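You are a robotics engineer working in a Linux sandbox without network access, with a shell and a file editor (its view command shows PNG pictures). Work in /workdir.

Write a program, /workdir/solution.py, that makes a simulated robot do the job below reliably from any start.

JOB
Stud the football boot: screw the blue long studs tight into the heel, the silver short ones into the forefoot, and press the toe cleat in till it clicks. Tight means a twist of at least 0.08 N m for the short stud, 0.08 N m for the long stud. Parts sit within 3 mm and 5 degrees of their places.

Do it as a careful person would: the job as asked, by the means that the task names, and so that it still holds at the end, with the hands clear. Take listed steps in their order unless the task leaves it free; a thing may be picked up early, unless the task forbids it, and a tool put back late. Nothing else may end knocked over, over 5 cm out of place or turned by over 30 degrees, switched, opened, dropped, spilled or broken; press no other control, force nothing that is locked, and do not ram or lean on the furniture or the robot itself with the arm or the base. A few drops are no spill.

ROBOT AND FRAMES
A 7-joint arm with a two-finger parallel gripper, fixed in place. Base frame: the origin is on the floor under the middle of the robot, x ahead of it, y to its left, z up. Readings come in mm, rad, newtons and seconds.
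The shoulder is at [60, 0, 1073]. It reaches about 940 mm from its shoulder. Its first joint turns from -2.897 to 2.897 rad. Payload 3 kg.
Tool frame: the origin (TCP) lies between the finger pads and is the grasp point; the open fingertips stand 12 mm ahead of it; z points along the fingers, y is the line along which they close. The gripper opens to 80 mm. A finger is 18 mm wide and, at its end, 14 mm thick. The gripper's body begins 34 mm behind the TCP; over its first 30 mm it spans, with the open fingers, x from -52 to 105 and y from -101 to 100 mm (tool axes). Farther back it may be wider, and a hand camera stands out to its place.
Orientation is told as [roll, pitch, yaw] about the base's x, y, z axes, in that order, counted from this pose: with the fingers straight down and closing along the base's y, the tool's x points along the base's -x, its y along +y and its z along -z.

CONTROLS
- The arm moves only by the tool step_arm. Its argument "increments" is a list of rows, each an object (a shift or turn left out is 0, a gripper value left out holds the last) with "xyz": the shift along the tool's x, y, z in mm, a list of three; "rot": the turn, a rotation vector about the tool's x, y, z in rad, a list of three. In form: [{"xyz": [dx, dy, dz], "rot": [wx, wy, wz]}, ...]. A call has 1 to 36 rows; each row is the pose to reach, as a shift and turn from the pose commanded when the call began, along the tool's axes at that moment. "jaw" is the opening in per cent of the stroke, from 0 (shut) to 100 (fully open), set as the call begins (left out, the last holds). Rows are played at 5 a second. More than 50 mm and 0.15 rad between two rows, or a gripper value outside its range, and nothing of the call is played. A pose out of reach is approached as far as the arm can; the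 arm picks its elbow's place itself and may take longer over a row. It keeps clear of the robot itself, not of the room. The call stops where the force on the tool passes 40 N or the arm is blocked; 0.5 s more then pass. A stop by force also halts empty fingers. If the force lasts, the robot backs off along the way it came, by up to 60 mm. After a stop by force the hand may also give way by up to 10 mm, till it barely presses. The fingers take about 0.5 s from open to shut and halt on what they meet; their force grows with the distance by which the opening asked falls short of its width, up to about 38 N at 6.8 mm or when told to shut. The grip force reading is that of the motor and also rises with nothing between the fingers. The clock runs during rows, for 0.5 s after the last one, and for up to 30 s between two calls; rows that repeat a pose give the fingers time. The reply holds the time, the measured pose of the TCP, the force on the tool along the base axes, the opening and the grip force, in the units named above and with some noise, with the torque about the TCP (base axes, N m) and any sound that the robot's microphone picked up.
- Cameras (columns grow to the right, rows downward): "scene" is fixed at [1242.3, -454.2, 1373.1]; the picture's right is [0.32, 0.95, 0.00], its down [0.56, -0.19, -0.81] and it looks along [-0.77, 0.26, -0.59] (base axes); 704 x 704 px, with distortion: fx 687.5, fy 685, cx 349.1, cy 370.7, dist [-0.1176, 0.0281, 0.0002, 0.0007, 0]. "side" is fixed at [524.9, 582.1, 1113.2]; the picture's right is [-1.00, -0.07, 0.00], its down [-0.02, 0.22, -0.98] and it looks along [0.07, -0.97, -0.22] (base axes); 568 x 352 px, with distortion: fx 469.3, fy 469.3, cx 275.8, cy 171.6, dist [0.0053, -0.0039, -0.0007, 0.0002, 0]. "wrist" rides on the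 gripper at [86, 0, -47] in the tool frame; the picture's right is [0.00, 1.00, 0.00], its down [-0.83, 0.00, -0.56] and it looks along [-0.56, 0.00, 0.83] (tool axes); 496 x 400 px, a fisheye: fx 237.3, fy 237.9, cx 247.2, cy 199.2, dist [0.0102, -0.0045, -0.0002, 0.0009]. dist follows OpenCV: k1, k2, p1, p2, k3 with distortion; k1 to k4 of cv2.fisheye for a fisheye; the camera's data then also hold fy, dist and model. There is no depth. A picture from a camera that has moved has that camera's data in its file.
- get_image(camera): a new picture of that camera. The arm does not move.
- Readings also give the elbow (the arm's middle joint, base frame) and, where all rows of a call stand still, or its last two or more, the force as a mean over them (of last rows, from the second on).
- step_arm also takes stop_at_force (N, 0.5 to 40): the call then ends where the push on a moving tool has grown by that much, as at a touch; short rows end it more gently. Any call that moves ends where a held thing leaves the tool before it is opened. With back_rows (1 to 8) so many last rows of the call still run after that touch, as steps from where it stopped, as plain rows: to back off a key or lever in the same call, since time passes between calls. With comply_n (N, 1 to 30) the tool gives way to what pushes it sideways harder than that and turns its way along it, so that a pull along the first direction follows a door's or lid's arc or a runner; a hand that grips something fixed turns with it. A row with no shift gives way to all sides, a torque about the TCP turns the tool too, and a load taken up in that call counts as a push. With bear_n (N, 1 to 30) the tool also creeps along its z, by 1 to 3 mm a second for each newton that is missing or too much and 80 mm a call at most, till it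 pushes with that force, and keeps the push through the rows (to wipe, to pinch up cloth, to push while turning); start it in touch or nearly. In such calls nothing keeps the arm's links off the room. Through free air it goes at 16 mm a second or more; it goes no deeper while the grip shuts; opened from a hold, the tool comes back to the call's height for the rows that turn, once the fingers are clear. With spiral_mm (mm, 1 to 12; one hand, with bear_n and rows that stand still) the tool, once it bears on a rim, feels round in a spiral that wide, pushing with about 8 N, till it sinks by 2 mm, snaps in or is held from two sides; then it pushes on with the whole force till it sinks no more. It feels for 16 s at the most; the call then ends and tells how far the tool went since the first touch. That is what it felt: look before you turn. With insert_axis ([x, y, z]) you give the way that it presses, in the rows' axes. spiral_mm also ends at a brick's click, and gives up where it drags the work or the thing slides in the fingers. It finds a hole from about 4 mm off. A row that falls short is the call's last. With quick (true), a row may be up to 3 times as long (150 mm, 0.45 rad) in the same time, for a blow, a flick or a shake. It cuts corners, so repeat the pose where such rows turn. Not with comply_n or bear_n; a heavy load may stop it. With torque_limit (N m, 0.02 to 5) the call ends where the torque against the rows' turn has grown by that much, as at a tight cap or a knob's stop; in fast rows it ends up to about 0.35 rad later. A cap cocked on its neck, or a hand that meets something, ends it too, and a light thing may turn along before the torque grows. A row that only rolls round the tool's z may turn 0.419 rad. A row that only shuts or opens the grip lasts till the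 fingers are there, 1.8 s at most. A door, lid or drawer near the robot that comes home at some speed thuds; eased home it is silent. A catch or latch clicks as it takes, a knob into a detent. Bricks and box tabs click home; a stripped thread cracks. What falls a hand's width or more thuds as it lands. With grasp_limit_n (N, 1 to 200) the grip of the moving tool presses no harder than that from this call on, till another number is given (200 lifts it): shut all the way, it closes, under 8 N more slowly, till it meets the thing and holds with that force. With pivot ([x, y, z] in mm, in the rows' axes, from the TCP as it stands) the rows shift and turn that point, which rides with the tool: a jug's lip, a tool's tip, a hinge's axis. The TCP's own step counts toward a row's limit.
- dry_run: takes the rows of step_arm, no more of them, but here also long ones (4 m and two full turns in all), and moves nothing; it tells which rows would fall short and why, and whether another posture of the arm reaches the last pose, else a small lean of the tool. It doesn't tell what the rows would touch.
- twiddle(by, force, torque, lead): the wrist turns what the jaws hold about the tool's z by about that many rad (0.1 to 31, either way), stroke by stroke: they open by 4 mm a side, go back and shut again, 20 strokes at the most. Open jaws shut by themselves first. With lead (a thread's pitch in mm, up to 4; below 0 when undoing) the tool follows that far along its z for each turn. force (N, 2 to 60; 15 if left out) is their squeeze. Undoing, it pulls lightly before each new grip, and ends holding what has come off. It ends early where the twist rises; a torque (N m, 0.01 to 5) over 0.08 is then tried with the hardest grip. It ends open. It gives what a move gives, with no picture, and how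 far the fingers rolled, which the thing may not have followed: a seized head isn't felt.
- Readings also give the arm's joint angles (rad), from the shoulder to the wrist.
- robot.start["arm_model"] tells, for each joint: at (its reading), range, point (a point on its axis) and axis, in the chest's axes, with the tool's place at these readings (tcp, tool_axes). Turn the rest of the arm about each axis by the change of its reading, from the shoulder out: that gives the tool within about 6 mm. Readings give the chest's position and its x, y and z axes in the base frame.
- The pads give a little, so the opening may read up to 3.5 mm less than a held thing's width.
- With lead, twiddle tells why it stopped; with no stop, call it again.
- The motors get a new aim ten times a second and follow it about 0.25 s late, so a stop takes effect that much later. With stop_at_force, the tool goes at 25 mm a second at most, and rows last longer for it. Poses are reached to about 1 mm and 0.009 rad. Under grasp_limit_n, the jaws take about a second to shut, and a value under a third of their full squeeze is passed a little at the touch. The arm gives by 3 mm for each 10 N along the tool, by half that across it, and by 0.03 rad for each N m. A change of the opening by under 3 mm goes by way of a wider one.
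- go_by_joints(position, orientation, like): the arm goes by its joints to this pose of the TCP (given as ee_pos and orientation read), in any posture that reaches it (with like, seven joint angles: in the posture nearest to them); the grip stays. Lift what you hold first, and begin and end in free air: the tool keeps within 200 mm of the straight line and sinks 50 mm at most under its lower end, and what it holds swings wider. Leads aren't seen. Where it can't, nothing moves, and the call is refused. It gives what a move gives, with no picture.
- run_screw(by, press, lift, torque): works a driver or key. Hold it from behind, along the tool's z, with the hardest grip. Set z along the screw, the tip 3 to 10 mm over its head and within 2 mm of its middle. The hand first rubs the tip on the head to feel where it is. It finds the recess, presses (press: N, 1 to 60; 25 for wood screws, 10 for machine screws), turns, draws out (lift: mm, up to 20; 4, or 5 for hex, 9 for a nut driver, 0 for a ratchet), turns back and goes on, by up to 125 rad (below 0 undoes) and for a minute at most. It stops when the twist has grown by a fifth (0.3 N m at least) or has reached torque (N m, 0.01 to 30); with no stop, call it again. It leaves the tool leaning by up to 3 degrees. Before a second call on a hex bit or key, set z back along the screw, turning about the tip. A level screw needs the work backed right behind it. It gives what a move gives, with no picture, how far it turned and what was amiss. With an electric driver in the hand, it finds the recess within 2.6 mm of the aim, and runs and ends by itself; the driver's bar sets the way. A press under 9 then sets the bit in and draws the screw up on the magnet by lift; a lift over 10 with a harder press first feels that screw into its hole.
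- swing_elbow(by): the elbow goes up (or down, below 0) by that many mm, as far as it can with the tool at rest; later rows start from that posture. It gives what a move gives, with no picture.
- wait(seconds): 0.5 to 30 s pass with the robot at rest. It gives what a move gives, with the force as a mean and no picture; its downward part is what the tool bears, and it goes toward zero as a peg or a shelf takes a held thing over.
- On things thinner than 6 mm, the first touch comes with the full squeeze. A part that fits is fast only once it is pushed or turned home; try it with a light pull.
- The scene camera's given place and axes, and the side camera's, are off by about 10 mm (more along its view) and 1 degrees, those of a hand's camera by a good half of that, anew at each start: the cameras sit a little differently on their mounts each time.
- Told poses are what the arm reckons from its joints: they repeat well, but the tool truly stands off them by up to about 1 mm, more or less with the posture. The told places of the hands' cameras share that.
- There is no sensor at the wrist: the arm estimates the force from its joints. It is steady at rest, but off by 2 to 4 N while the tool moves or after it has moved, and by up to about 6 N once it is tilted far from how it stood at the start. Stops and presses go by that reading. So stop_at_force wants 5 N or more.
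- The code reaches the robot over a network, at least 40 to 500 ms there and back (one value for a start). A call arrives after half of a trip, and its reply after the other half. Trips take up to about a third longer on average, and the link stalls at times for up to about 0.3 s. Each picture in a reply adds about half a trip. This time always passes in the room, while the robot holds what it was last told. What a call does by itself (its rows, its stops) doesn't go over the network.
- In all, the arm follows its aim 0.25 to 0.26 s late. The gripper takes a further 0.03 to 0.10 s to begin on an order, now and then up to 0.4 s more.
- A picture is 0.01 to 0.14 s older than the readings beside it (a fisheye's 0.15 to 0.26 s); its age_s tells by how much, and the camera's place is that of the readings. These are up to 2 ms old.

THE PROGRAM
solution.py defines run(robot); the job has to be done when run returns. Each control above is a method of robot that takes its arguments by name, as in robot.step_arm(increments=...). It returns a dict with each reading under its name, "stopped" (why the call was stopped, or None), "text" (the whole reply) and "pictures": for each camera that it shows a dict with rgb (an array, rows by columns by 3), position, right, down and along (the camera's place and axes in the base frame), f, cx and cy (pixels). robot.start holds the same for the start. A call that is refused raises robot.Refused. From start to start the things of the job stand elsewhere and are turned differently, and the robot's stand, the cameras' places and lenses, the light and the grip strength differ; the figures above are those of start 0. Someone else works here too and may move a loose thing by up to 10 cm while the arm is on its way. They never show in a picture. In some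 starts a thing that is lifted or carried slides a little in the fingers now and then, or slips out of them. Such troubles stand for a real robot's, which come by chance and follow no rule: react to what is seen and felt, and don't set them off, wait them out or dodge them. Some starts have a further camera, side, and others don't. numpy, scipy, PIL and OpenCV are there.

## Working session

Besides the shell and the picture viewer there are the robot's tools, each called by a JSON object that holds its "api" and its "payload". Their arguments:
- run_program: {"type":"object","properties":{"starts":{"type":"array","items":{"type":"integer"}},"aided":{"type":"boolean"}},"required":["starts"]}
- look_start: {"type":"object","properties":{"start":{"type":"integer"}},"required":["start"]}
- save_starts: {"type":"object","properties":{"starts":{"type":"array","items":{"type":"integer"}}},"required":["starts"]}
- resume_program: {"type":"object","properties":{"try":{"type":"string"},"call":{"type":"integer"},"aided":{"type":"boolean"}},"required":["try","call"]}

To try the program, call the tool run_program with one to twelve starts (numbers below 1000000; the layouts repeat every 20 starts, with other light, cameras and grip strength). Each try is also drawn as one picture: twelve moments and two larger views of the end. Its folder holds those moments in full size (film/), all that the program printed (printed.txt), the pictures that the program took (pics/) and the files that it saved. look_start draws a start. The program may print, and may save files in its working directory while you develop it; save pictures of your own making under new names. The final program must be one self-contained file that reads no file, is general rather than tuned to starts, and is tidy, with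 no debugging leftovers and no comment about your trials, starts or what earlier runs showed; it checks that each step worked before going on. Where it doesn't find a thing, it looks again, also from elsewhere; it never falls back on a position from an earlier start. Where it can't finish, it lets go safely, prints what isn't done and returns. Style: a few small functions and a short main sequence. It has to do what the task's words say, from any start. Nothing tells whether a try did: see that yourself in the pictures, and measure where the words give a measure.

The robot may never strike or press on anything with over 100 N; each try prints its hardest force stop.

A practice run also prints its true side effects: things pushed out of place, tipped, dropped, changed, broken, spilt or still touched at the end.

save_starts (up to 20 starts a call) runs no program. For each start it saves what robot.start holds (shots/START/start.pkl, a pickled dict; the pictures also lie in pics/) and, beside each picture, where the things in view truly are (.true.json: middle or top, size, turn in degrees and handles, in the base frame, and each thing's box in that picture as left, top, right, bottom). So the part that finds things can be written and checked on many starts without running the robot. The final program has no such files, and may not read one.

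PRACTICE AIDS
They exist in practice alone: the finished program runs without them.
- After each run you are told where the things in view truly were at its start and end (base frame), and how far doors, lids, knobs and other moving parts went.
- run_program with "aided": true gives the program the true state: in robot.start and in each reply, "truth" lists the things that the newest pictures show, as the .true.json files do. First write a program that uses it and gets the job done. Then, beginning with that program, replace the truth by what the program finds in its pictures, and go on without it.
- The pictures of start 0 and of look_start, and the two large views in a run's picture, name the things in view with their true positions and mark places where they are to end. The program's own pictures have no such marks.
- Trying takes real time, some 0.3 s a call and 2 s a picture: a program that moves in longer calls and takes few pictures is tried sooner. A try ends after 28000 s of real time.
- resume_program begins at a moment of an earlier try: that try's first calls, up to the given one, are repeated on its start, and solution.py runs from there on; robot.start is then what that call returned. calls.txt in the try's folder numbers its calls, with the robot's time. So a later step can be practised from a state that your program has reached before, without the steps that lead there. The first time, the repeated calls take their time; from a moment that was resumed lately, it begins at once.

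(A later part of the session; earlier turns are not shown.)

View /workdir/v/m0.png

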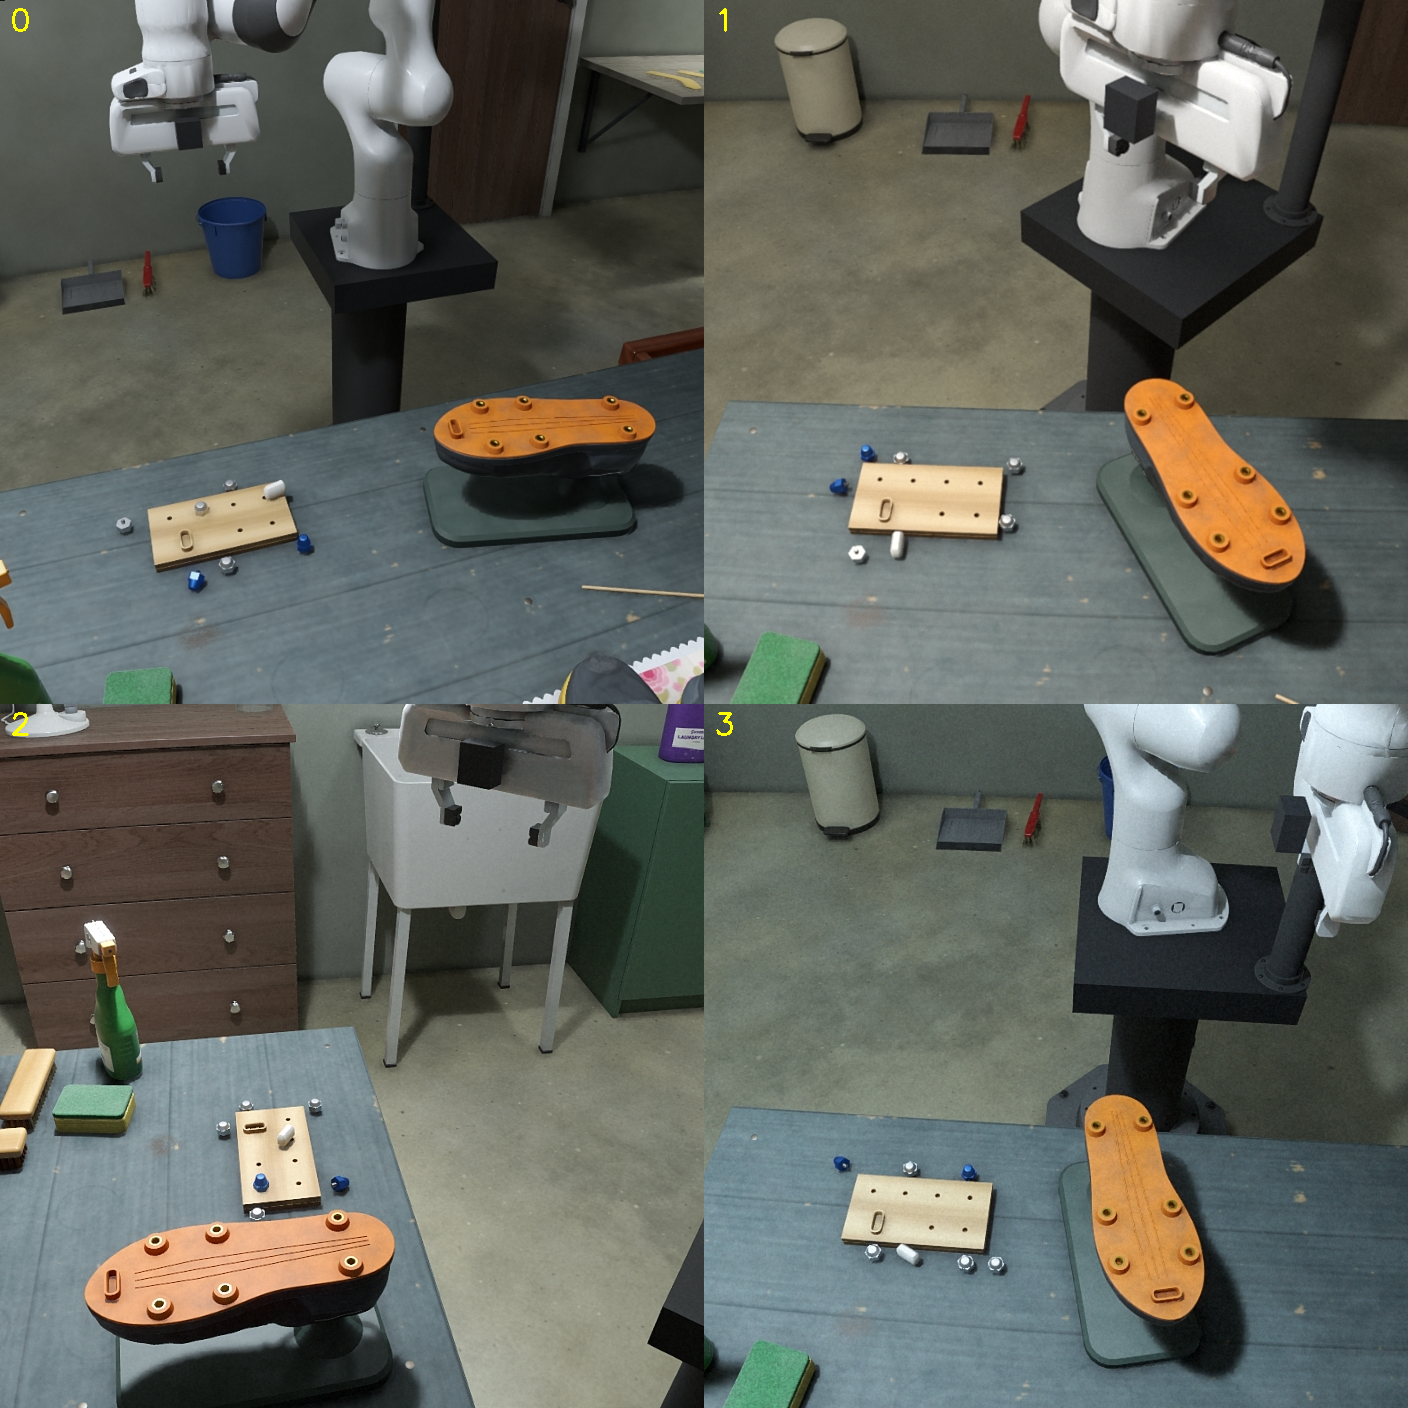

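View /workdir/v/m1.png

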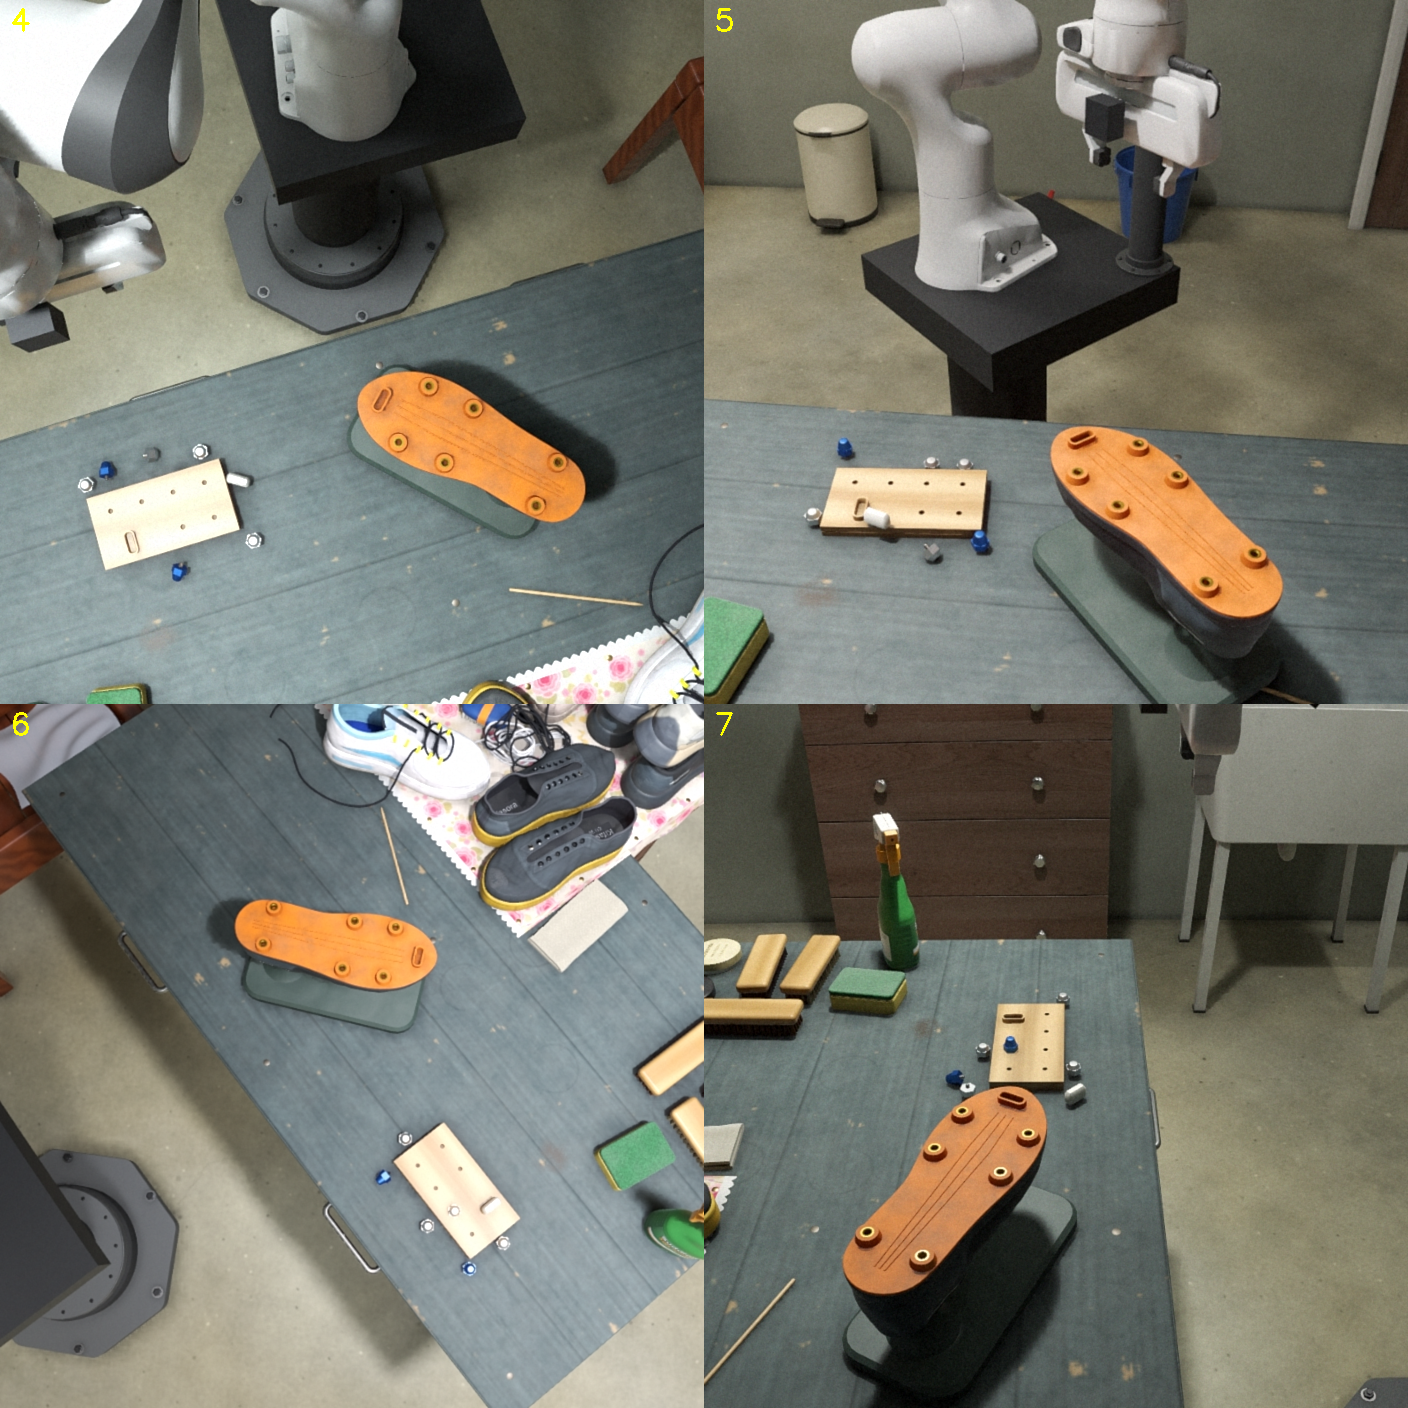

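```bash
cd /workdir; cat shots/19/pics/000_scene.true.json; echo; cat shots/*/pics/*.true.json | grep -o '"name": "[^"]*"' | sort | uniq -c
```

```text
{"time_s": 0.0, "things": [{"name": "football boot", "centre": [36.0, 702.0, 792.0], "size": [269.0, 130.0, 145.0], "yaw": 58.0, "tilt": 0, "foot_top_z": [720.0, 865.0], "box": [77, 403, 290, 611]}, {"name": "short stud", "centre": [114.0, 561.0, 729.0], "size": [16.0, 19.0, 18.0], "yaw": 23.0, "tilt": 0, "foot_top_z": [720.0, 738.0], "box": [297, 472, 310, 486]}, {"name": "short stud", "centre": [288.0, 466.0, 729.0], "size": [16.0, 19.0, 18.0], "yaw": -75.0, "tilt": 0, "foot_top_z": [720.0, 738.0], "box": [372, 384, 384, 397]}, {"name": "short stud", "centre": [216.0, 386.0, 729.0], "size": [16.0, 19.0, 18.0], "yaw": 13.0, "tilt": 0, "foot_top_z": [720.0, 738.0], "box": [427, 420, 439, 434]}, {"name": "short stud", "centre": [253.0, 419.0, 729.0], "size": [16.0, 19.0, 18.0], "yaw": -15.0, "tilt": 0, "foot_top_z": [720.0, 738.0], "box": [403, 401, 416, 414]}, {"name": "long stud", "centre": [179.0, 589.0, 728.0], "size": [16.0, 19.0, 24.0], "yaw": 94.0, "tilt": 107, "foot_top_z": [713.0, 743.0], "box": [282, 435, 296, 450]}, {"name": "long stud", "centre": [79.0, 506.0, 732.0], "size": [16.0, 19.0, 24.0], "yaw": -121.0, "tilt": 0, "foot_top_z": [720.0, 743.0], "box": [336, 493, 351, 509]}, {"name": "toe cleat", "centre": [282.0, 531.0, 730.0], "size": [12.0, 28.0, 20.0], "yaw": -69.0, "tilt": 180, "foot_top_z": [720.0, 740.0], "box": [328, 382, 340, 401]}, {"name": "shoe cleaner spray trigger", "centre": [453.0, 480.0, 900.0], "handles": [[447.0, 483.0, 895.0]], "moves": "turns", "axis": [-0.42, -0.91, 0.0], "pivot": [457.0, 478.0, 923.0], "now": -0.0, "shut_open": [0.0, 20.0], "box": [368, 223, 380, 250]}, {"name": "shoe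 cleaner spray", "centre": [481.0, 467.0, 832.0], "size": [99.0, 52.0, 225.0], "yaw": -25.0, "tilt": 0, "foot_top_z": [720.0, 945.0], "box": [363, 191, 402, 326]}, {"name": "stud block", "centre": [177.0, 488.0, 731.0], "size": [170.0, 90.0, 23.0], "yaw": -45.0, "tilt": 0, "foot_top_z": [720.0, 743.0], "box": [292, 397, 427, 501]}, {"name": "sponge", "centre": [424.0, 566.0, 736.0], "corners": [[444.0, 616.0, 723.0], [370.0, 564.0, 723.0], [405.0, 515.0, 737.0], [478.0, 567.0, 749.0]], "top_z": 752.0, "box": [290, 301, 350, 356]}]}
     60 "name": "football boot"
    120 "name": "long stud"
      3 "name": "shoe cleaner spray trigger"
      3 "name": "shoe cleaner spray"
    240 "name": "short stud"
      3 "name": "sponge"
     12 "name": "stud block"
     60 "name": "toe cleat"
```

View /workdir/v/m2.png

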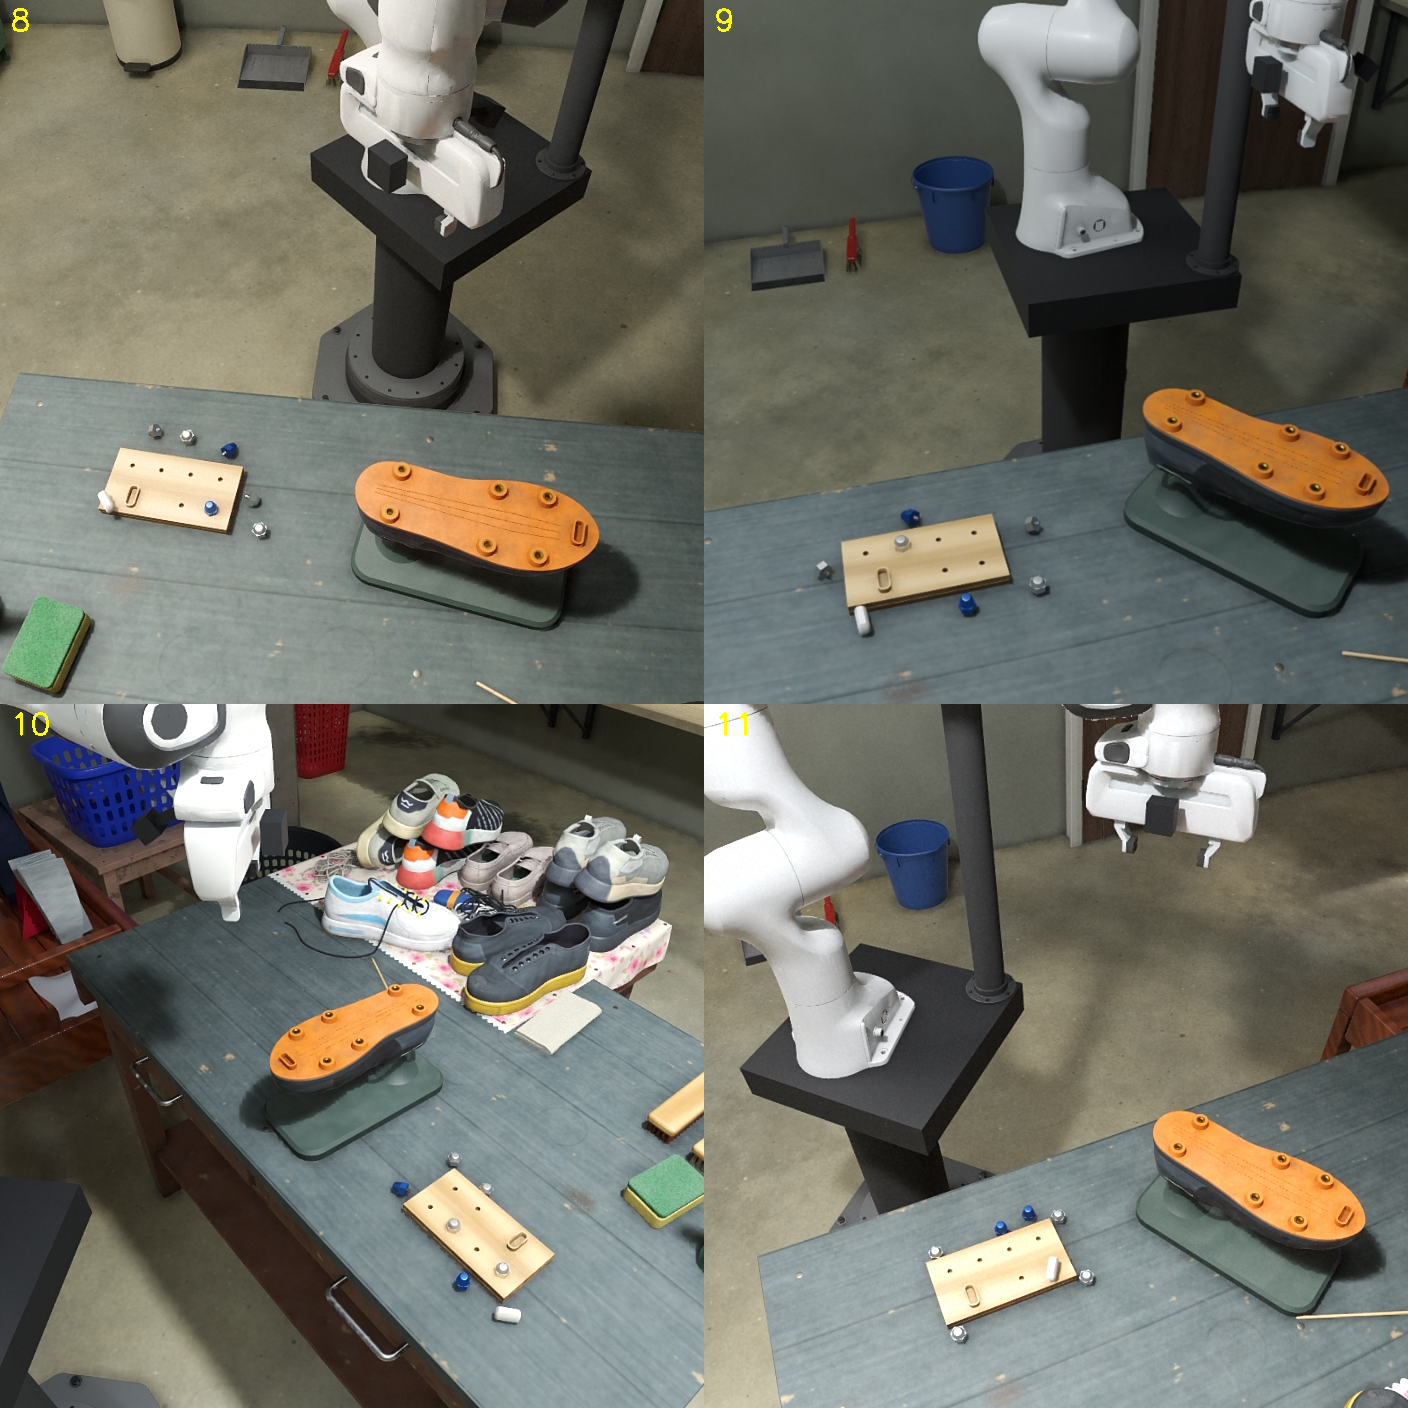

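View /workdir/v/m3.png

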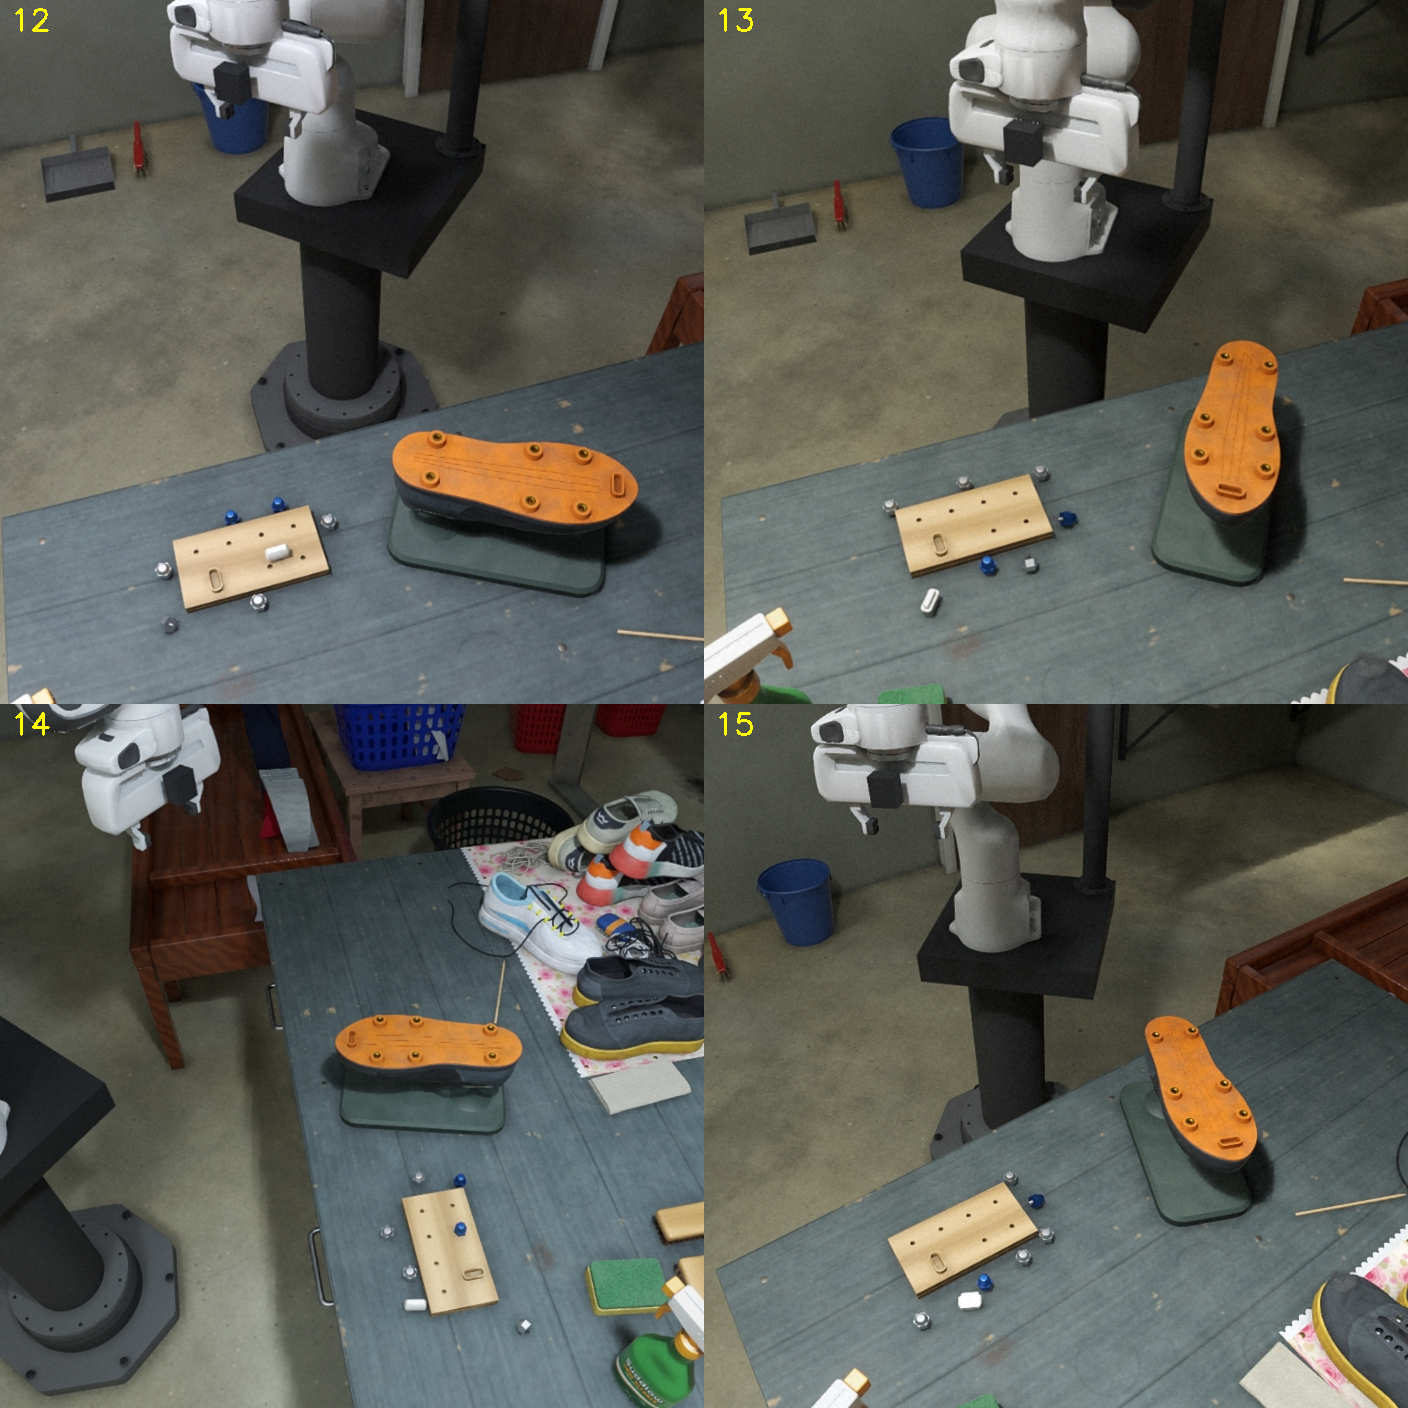

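View /workdir/v/m4.png

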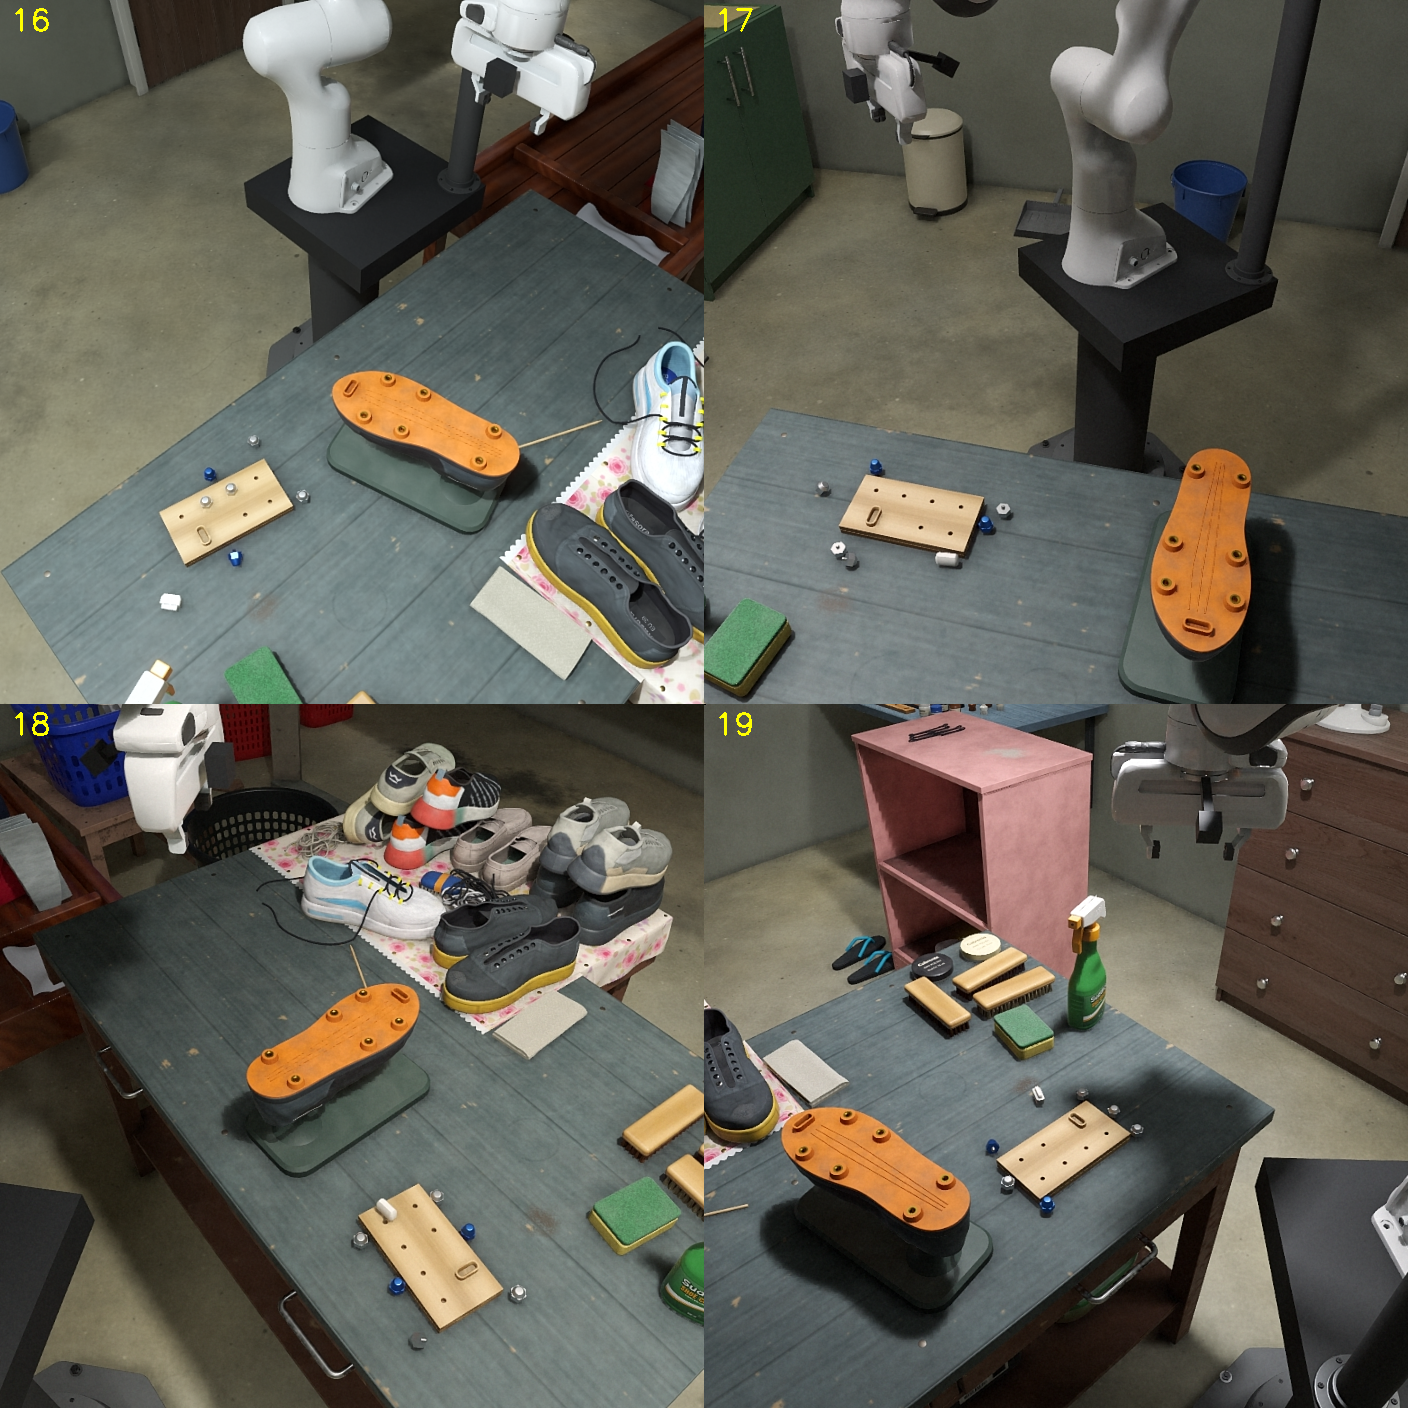

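```bash
cd /workdir; cat > explore_lib.py <<'E'
E
rm explore_lib.py
cat > head.py <<'E'
import numpy as np, cv2, pickle, time
from scipy.spatial.transform import Rotation as Rot
R0 = np.diag([-1., 1., -1.])
def rot_of(r): return Rot.from_euler('xyz', r['orientation']).as_matrix() @ R0
def Rz(a): return Rot.from_rotvec([0,0,a]).as_matrix()
def Ry(a): return Rot.from_rotvec([0,a,0]).as_matrix()
def tool(yaw, pitch=0.): return Rz(yaw) @ Ry(pitch) @ R0
class Arm:
    def __init__(s, robot):
        s.robot = robot; s.r = robot.start; s.log=[]
    @property
    def p(s): return np.array(s.r['ee_pos'], float)
    @property
    def R(s): return rot_of(s.r)
    def move(s, p, R=None, step=40., turn=0.13, **kw):
        R = s.R if R is None else R
        p = np.array(p, float)
        while True:
            d = s.R.T @ (p - s.p); w = Rot.from_matrix(s.R.T @ R).as_rotvec()
            n = int(max(np.ceil(np.linalg.norm(d)/step), np.ceil(np.linalg.norm(w)/turn), 1))
            rows = [dict(xyz=list(d*k/n), rot=list(w*k/n)) for k in range(1, min(n,36)+1)]
            s.r = s.robot.step_arm(increments=rows, **kw)
            if n <= 36 or s.r['stopped']: break
        e = s.p - p
        print('move', np.round(p,1), 'err', np.round(e,2), 'rot', np.round(Rot.from_matrix(s.R @ R.T).as_rotvec(),4), s.r['stopped'], 'F', s.r['contact_force'], 'w', s.r['gripper_width'], list(s.r['pictures']), 't', s.r['clock'])
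        return s.r
    def shot(s, cam='wrist'):
        r = s.robot.get_image(camera=cam)
        s.log.append(dict(cam=cam, r={k:v for k,v in r.items()}))
        return r
    def save(s):
        pickle.dump(s.log, open('log.pkl','wb'))
E
cat head.py > solution.py; cat >> solution.py <<'E'
def run(robot):
    a = Arm(robot)
    T = robot.start['truth']
    print(T)
    T = T['things'] if isinstance(T, dict) else T
    boot = np.array(T[0]['centre'])
    az = np.arctan2(boot[1], boot[0]-60)
    r = a.move([boot[0]-60, boot[1], 1000], tool(az))
    print(r['text']); print([k for k in r])
    r = a.shot(); print(r['text'])
    a.move([boot[0]-20, boot[1], 920], tool(az)); a.shot(); a.shot('side'); a.shot('scene')
    a.move([boot[0]-20, boot[1]-80, 885], tool(az)); a.shot(); a.shot('side')
    a.move([boot[0]-20, boot[1]+80, 885], tool(az)); a.shot(); a.shot('side')
    a.move([boot[0]-60, boot[1]-100, 950], tool(az))
    a.move([620,-400, 950], tool(-0.6))
    a.move([640,-420, 850], tool(-0.6)); a.shot()
    for t in T[1:8]:
        c = np.array(t['centre']); az = np.arctan2(c[1], c[0]-60)
        u = np.array([np.cos(az), np.sin(az), 0])
        p = c - 45*u; p[2] = 775
        a.move(p, tool(az)); a.shot()
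    a.save()
E
```

```text
(no output)
```

{"api": "run_program", "payload": {"starts": [0], "aided": true}}

```text
start 0: the program ran to its end; ended at 30 s after 30 calls; force stops 0; side effects: none; picture: runs/002_start0/film.png
truly, at the start (base frame, mm): football boot middle [746.0, -48.0, 792.0], turned -103.0 degrees; short stud middle [734.0, -434.0, 729.0], turned 177.0 degrees; short stud middle [611.0, -408.0, 729.0], turned 46.0 degrees; short stud middle [648.0, -450.0, 740.0], turned -90.0 degrees; short stud middle [637.0, -546.0, 729.0], turned 72.0 degrees; long stud middle [731.0, -341.0, 732.0], turned -158.0 degrees; long stud middle [744.0, -473.0, 728.0], turned -110.0 degrees; toe cleat middle [649.0, -356.0, 746.0], turned 14.0 degrees
truly, at the end (base frame, mm): football boot middle [746.0, -48.0, 792.0], turned -103.0 degrees; short stud middle [734.0, -434.0, 729.0], turned 177.0 degrees; short stud middle [611.0, -408.0, 729.0], turned 46.0 degrees; short stud middle [648.0, -450.0, 740.0], turned -90.0 degrees; short stud middle [637.0, -546.0, 729.0], turned 72.0 degrees; long stud middle [731.0, -341.0, 732.0], turned -158.0 degrees; long stud middle [744.0, -473.0, 728.0], turned -110.0 degrees; toe cleat middle [649.0, -356.0, 746.0], turned 14.0 degrees; stud block middle [670.0, -430.0, 731.0], turned -90.0 degrees; sponge middle [900.0, -550.0, 736.0]; shoe cleaner spray trigger middle [859.0, -631.0, 900.0], turned to -0.0 degrees (shut 0.0, open 20.0); shoe cleaner spray middle [870.0, -660.0, 832.0], turned -70.0 degrees
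truly, parts that move: shoe cleaner spray trigger turns from 0 (shut) to 20 (open) degrees: -0 at the start, -0 to -0 on the way, -0 at the end
713.0, 743.0]}, {'name': 'toe cleat', 'centre': [649.0, -356.0, 746.0], 'size': [12.0, 28.0, 20.0], 'yaw': 14.0, 'tilt': 0, 'foot_top_z': [736.0, 756.0]}]
move [ 686.  -48. 1000.] err [ 0.1  0.9 -0.1] rot [-0.0026  0.0052 -0.0011] None F [-1.0, 2.3, 0.9] w 79.9 [] t 3.3
clock: 3.3
ee_pos: [686.1, -47.1, 999.9]
orientation: [-0.003, 0.005, -0.071]
contact_force: [-1.0, 2.3, 0.9]
wrist_torque: [-0.16, -0.09, 0.21]
gripper_width: 79.9
gripper_force: 0.0
joint angles: [-0.497, 0.34, 0.466, 1.841, -0.183, 1.007, 0.117]
elbow: [231.8, -51.0, 1346.1]
joints allow a turn about the tool's z of: [2.094, -4.189]
chest position: [-0.0, -0.0, 1073.0]
chest axes: [[1.0, 0.0, -0.0001], [0.0, 1.0, 0.0], [0.0001, 0.0, 1.0]]
['stopped', 'text', 'clock', 'ee_pos', 'orientation', 'contact_force', 'wrist_torque', 'gripper_width', 'gripper_force', 'joint angles', 'elbow', "joints allow a turn about the tool's z of", 'chest position', 'chest axes', 'truth', 'pictures']
taken
move [726. -48. 920.] err [0.2 0.4 0.3] rot [ 0.0066 -0.0055 -0.0011] None F [-1.9, 0.4, -2.7] w 79.9 [] t 5.1
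move [ 726. -128.  885.] err [0.2 0.  1.2] rot [-0.0021 -0.0019  0.0019] None F [-1.0, 1.5, 0.7] w 79.9 [] t 7.5
move [726.  32. 885.] err [-0.3 -1.  -1. ] rot [-0.0053 -0.0036 -0.0002] None F [-0.3, -1.7, 0.2] w 79.9 [] t 10.0
move [ 686. -148.  950.] err [ 0.5  1.  -0.3] rot [0.0025 0.0068 0.0038] None F [-2.6, 0.7, -1.0] w 79.9 [] t 12.5
move [ 620. -400.  950.] err [-0.6 -0.8 -0.4] rot [ 0.0044 -0.0006 -0.002 ] None F [-0.6, -0.8, -1.2] w 79.9 [] t 14.6
move [ 640. -420.  850.] err [0.2 0.  0.7] rot [0. 0. 0.] None F [-0.7, 1.6, 1.3] w 79.9 [] t 16.0
move [ 696.2 -409.6  775. ] err [ 0.13 -0.16 -1.3 ] rot [-0.002   0.0025 -0.0019] None F [0.9, 0.0, -0.8] w 79.9 [] t 17.8
move [ 574.8 -381.2  775. ] err [-0.64 -0.18  0.3 ] rot [-0.0046 -0.0028  0.0024] None F [-2.1, 0.0, -1.1] w 79.9 [] t 19.7
move [ 612.3 -422.7  775. ] err [ 0.24 -0.35 -0.7 ] rot [ 0.0074  0.0031 -0.0028] None F [0.7, 1.2, -1.5] w 79.9 [] t 21.4
move [ 604.3 -515.1  775. ] err [ 1.19 -0.13  1.1 ] rot [ 0.0043 -0.0013  0.0038] None F [-0.4, 0.3, 1.2] w 79.9 [] t 23.1
move [ 690.9 -320.6  775. ] err [-0.38 -0.29 -1.1 ] rot [-0.0139 -0.0053 -0.0009] None F [0.7, -0.3, -1.4] w 79.9 [] t 25.4
move [ 707.  -447.4  775. ] err [-0.09  0.81 -0.9 ] rot [0.0087 0.0073 0.001 ] None F [-0.2, 1.0, -0.8] w 79.9 [] t 27.3
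move [ 610.5 -332.7  775. ] err [-0.19 -0.08 -0.7 ] rot [-0.0062 -0.0044  0.0006] None F [1.1, 1.6, -0.6] w 79.9 [] t 29.4
```

```bash
cd /workdir; ls runs/002_start0 runs/002_start0/*/ | head -80; cat runs/002_start0/calls.txt | head -8 | cut -c1-300; head -c 1200 runs/002_start0/printed.txt; python3 -c "
import pickle,cv2,numpy as np
L=pickle.load(open('runs/002_start0/log.pkl','rb'))
print(L[0]['r'].keys())
ims=[l['r']['pictures']['wrist']['rgb'][:,:,::-1] for l in L if l['cam']=='wrist']
print(len(ims))
cv2.imwrite('v/a.png',np.vstack([np.hstack(ims[3*k:3*k+3]) for k in range(4)]))
"
```

```text
runs/002_start0:
calls.txt
film
film.png
log.pkl
pics
printed.txt
solution.py

runs/002_start0/film/:
00_0s.png
01_5s.png
02_5s.png
03_6s.png
04_12s.png
05_12s.png
06_18s.png
07_18s.png
08_23s.png
09_29s.png
10_29s.png
11_30s.png

runs/002_start0/pics/:
000_scene.json
000_scene.png
000_side.json
000_side.png
000_wrist.json
000_wrist.png
002_wrist.json
002_wrist.png
005_wrist.json
005_wrist.png
006_side.json
006_side.png
007_scene.json
007_scene.png
009_wrist.json
009_wrist.png
010_side.json
010_side.png
012_wrist.json
012_wrist.png
013_side.json
013_side.png
018_wrist.json
018_wrist.png
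021_wrist.json
021_wrist.png
023_wrist.json
023_wrist.png
025_wrist.json
025_wrist.png
028_wrist.json
028_wrist.png
030_wrist.json
030_wrist.png
032_wrist.json
032_wrist.png
035_wrist.json
035_wrist.png
1 3.3 s step_arm
2 3.5 s get_image
3 5.1 s step_arm
4 5.3 s get_image
5 5.7 s get_image
6 6.1 s get_image
7 7.5 s step_arm
8 7.8 s get_image
[{'name': 'football boot', 'centre': [746.0, -48.0, 792.0], 'size': [269.0, 130.0, 145.0], 'yaw': -103.0, 'tilt': 0, 'foot_top_z': [720.0, 865.0]}, {'name': 'short stud', 'centre': [734.0, -434.0, 729.0], 'size': [16.0, 19.0, 18.0], 'yaw': 177.0, 'tilt': 0, 'foot_top_z': [720.0, 738.0]}, {'name': 'short stud', 'centre': [611.0, -408.0, 729.0], 'size': [16.0, 19.0, 18.0], 'yaw': 46.0, 'tilt': 0, 'foot_top_z': [720.0, 738.0]}, {'name': 'short stud', 'centre': [648.0, -450.0, 740.0], 'size': [16.0, 19.0, 18.0], 'yaw': -90.0, 'tilt': 0, 'foot_top_z': [730.0, 749.0]}, {'name': 'short stud', 'centre': [637.0, -546.0, 729.0], 'size': [16.0, 19.0, 18.0], 'yaw': 72.0, 'tilt': 180, 'foot_top_z': [720.0, 738.0]}, {'name': 'long stud', 'centre': [731.0, -341.0, 732.0], 'size': [16.0, 19.0, 24.0], 'yaw': -158.0, 'tilt': 0, 'foot_top_z': [720.0, 743.0]}, {'name': 'long stud', 'centre': [744.0, -473.0, 728.0], 'size': [16.0, 19.0, 24.0], 'yaw': -110.0, 'tilt': 107, 'foot_top_z': [713.0, 743.0]}, {'name': 'toe cleat', 'centre': [649.0, -356.0, 746.0], 'size': [12.0, 28.0, 20.0], 'yaw': 14.0, 'tilt': 0, 'foot_top_z': [736.0, 756.0]}]
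move [ 686.  -48. 1000.] err [ 0.1  0.9 -0.1] rot [-0.0026  0.005dict_keys(['stopped', 'text', 'taken', 'truth', 'pictures'])
12
```

View /workdir/v/a.png

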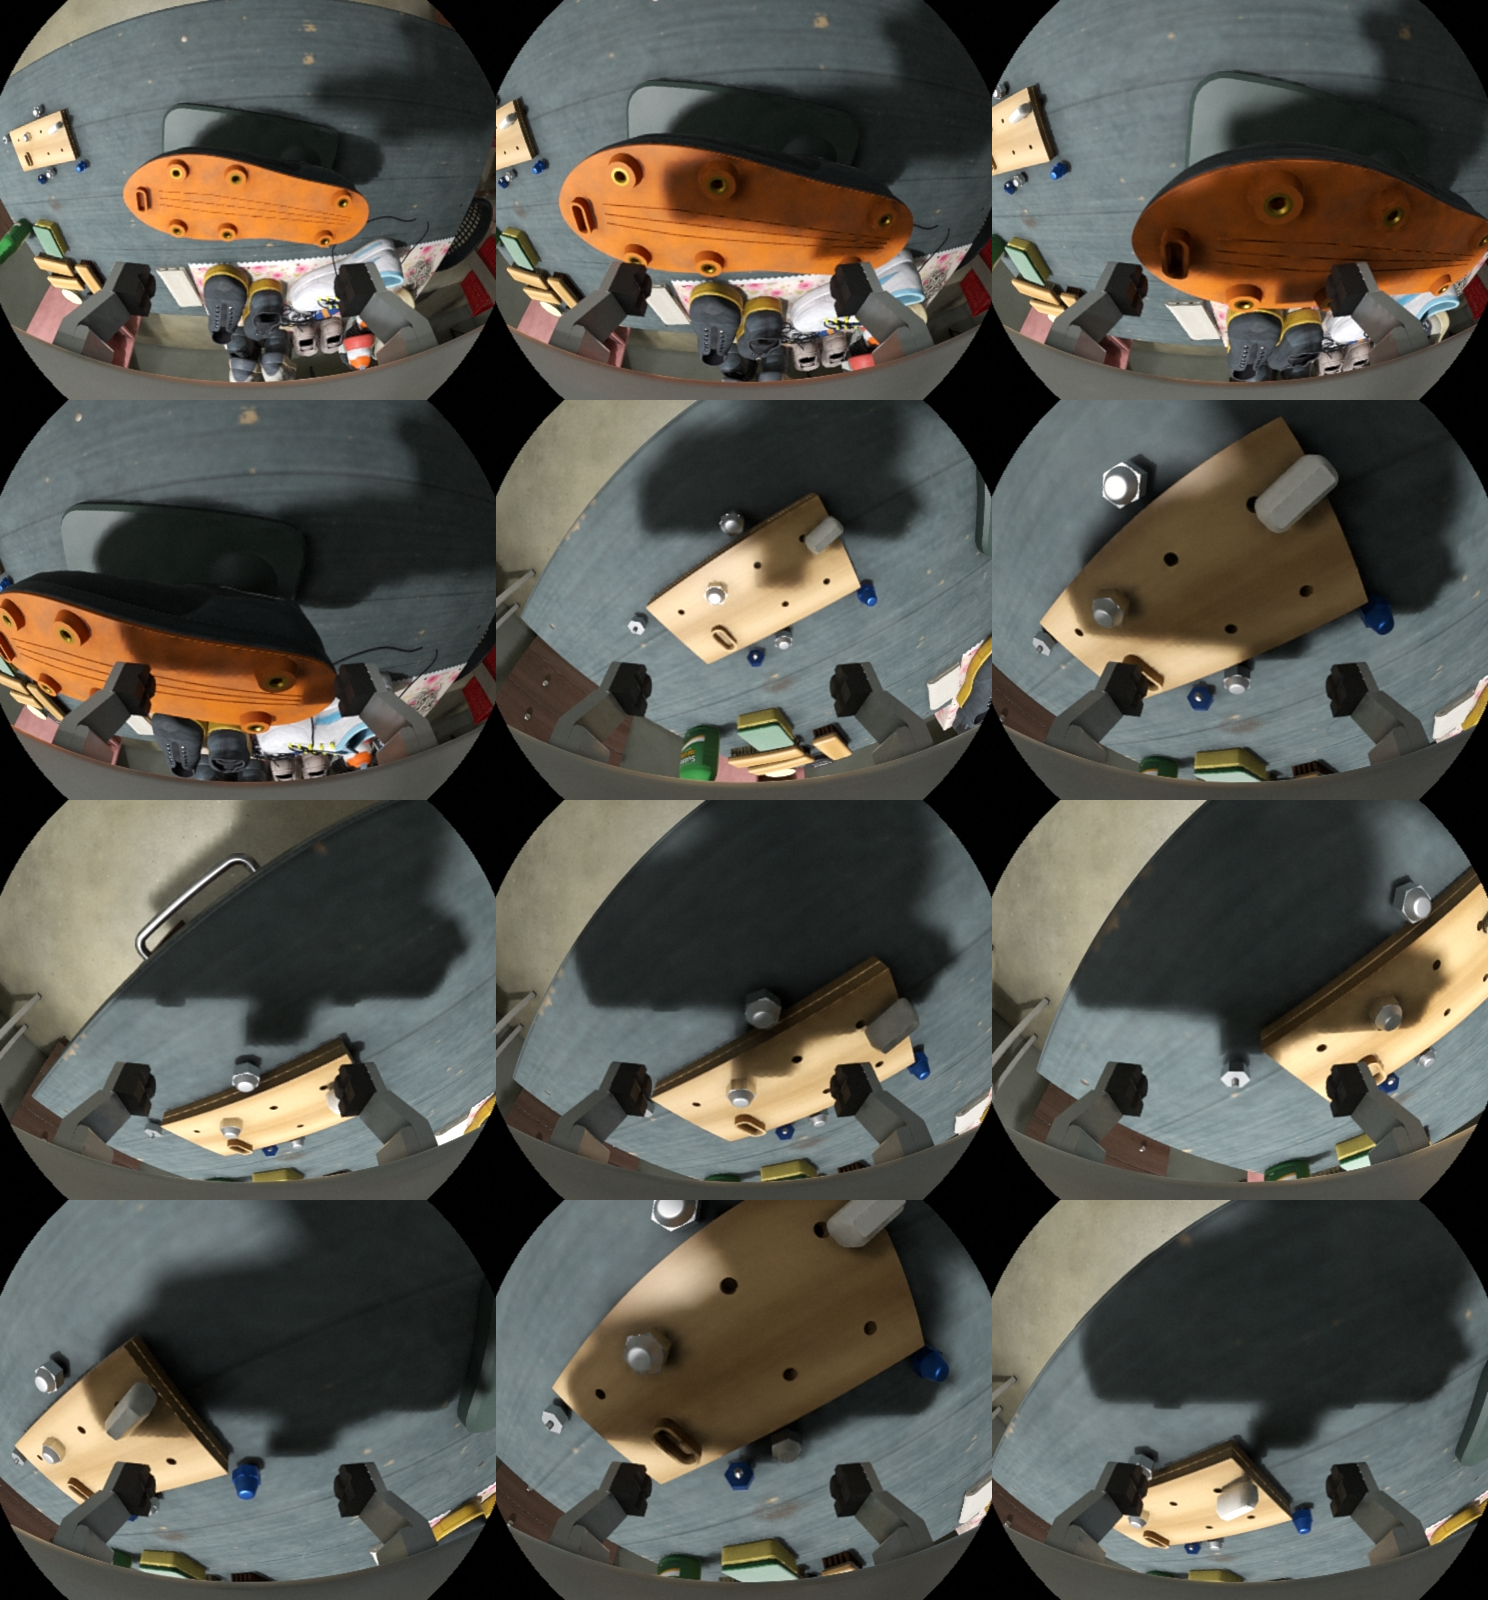

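```bash
cd /workdir; cat > z.py <<'E'
import pickle,cv2,numpy as np
L=pickle.load(open('runs/002_start0/log.pkl','rb'))
ims=[l['r']['pictures']['wrist']['rgb'][:,:,::-1] for l in L if l['cam']=='wrist']
C=[(5,130,85),(5,303,93),(5,113,208),(7,268,208),(8,243,275),(8,420,103),(9,247,280),(9,128,205),(10,150,152),(10,243,275),(10,180,245),(11,245,300),(2,283,203),(2,185,255),(1,127,172),(2,358,290)]
out=[]
for k,x,y in C:
    c=cv2.getRectSubPix(ims[k].copy(),(70,70),(x,y))
    c=cv2.resize(c,None,fx=5,fy=5,interpolation=cv2.INTER_CUBIC)
    c=(255*(c/255.)**0.7).astype(np.uint8)
    out.append(c)
cv2.imwrite('v/a.png',np.vstack([np.hstack(out[4*k:4*k+4]) for k in range(4)]))
E
python3 z.py
```

```text
(no output)
```

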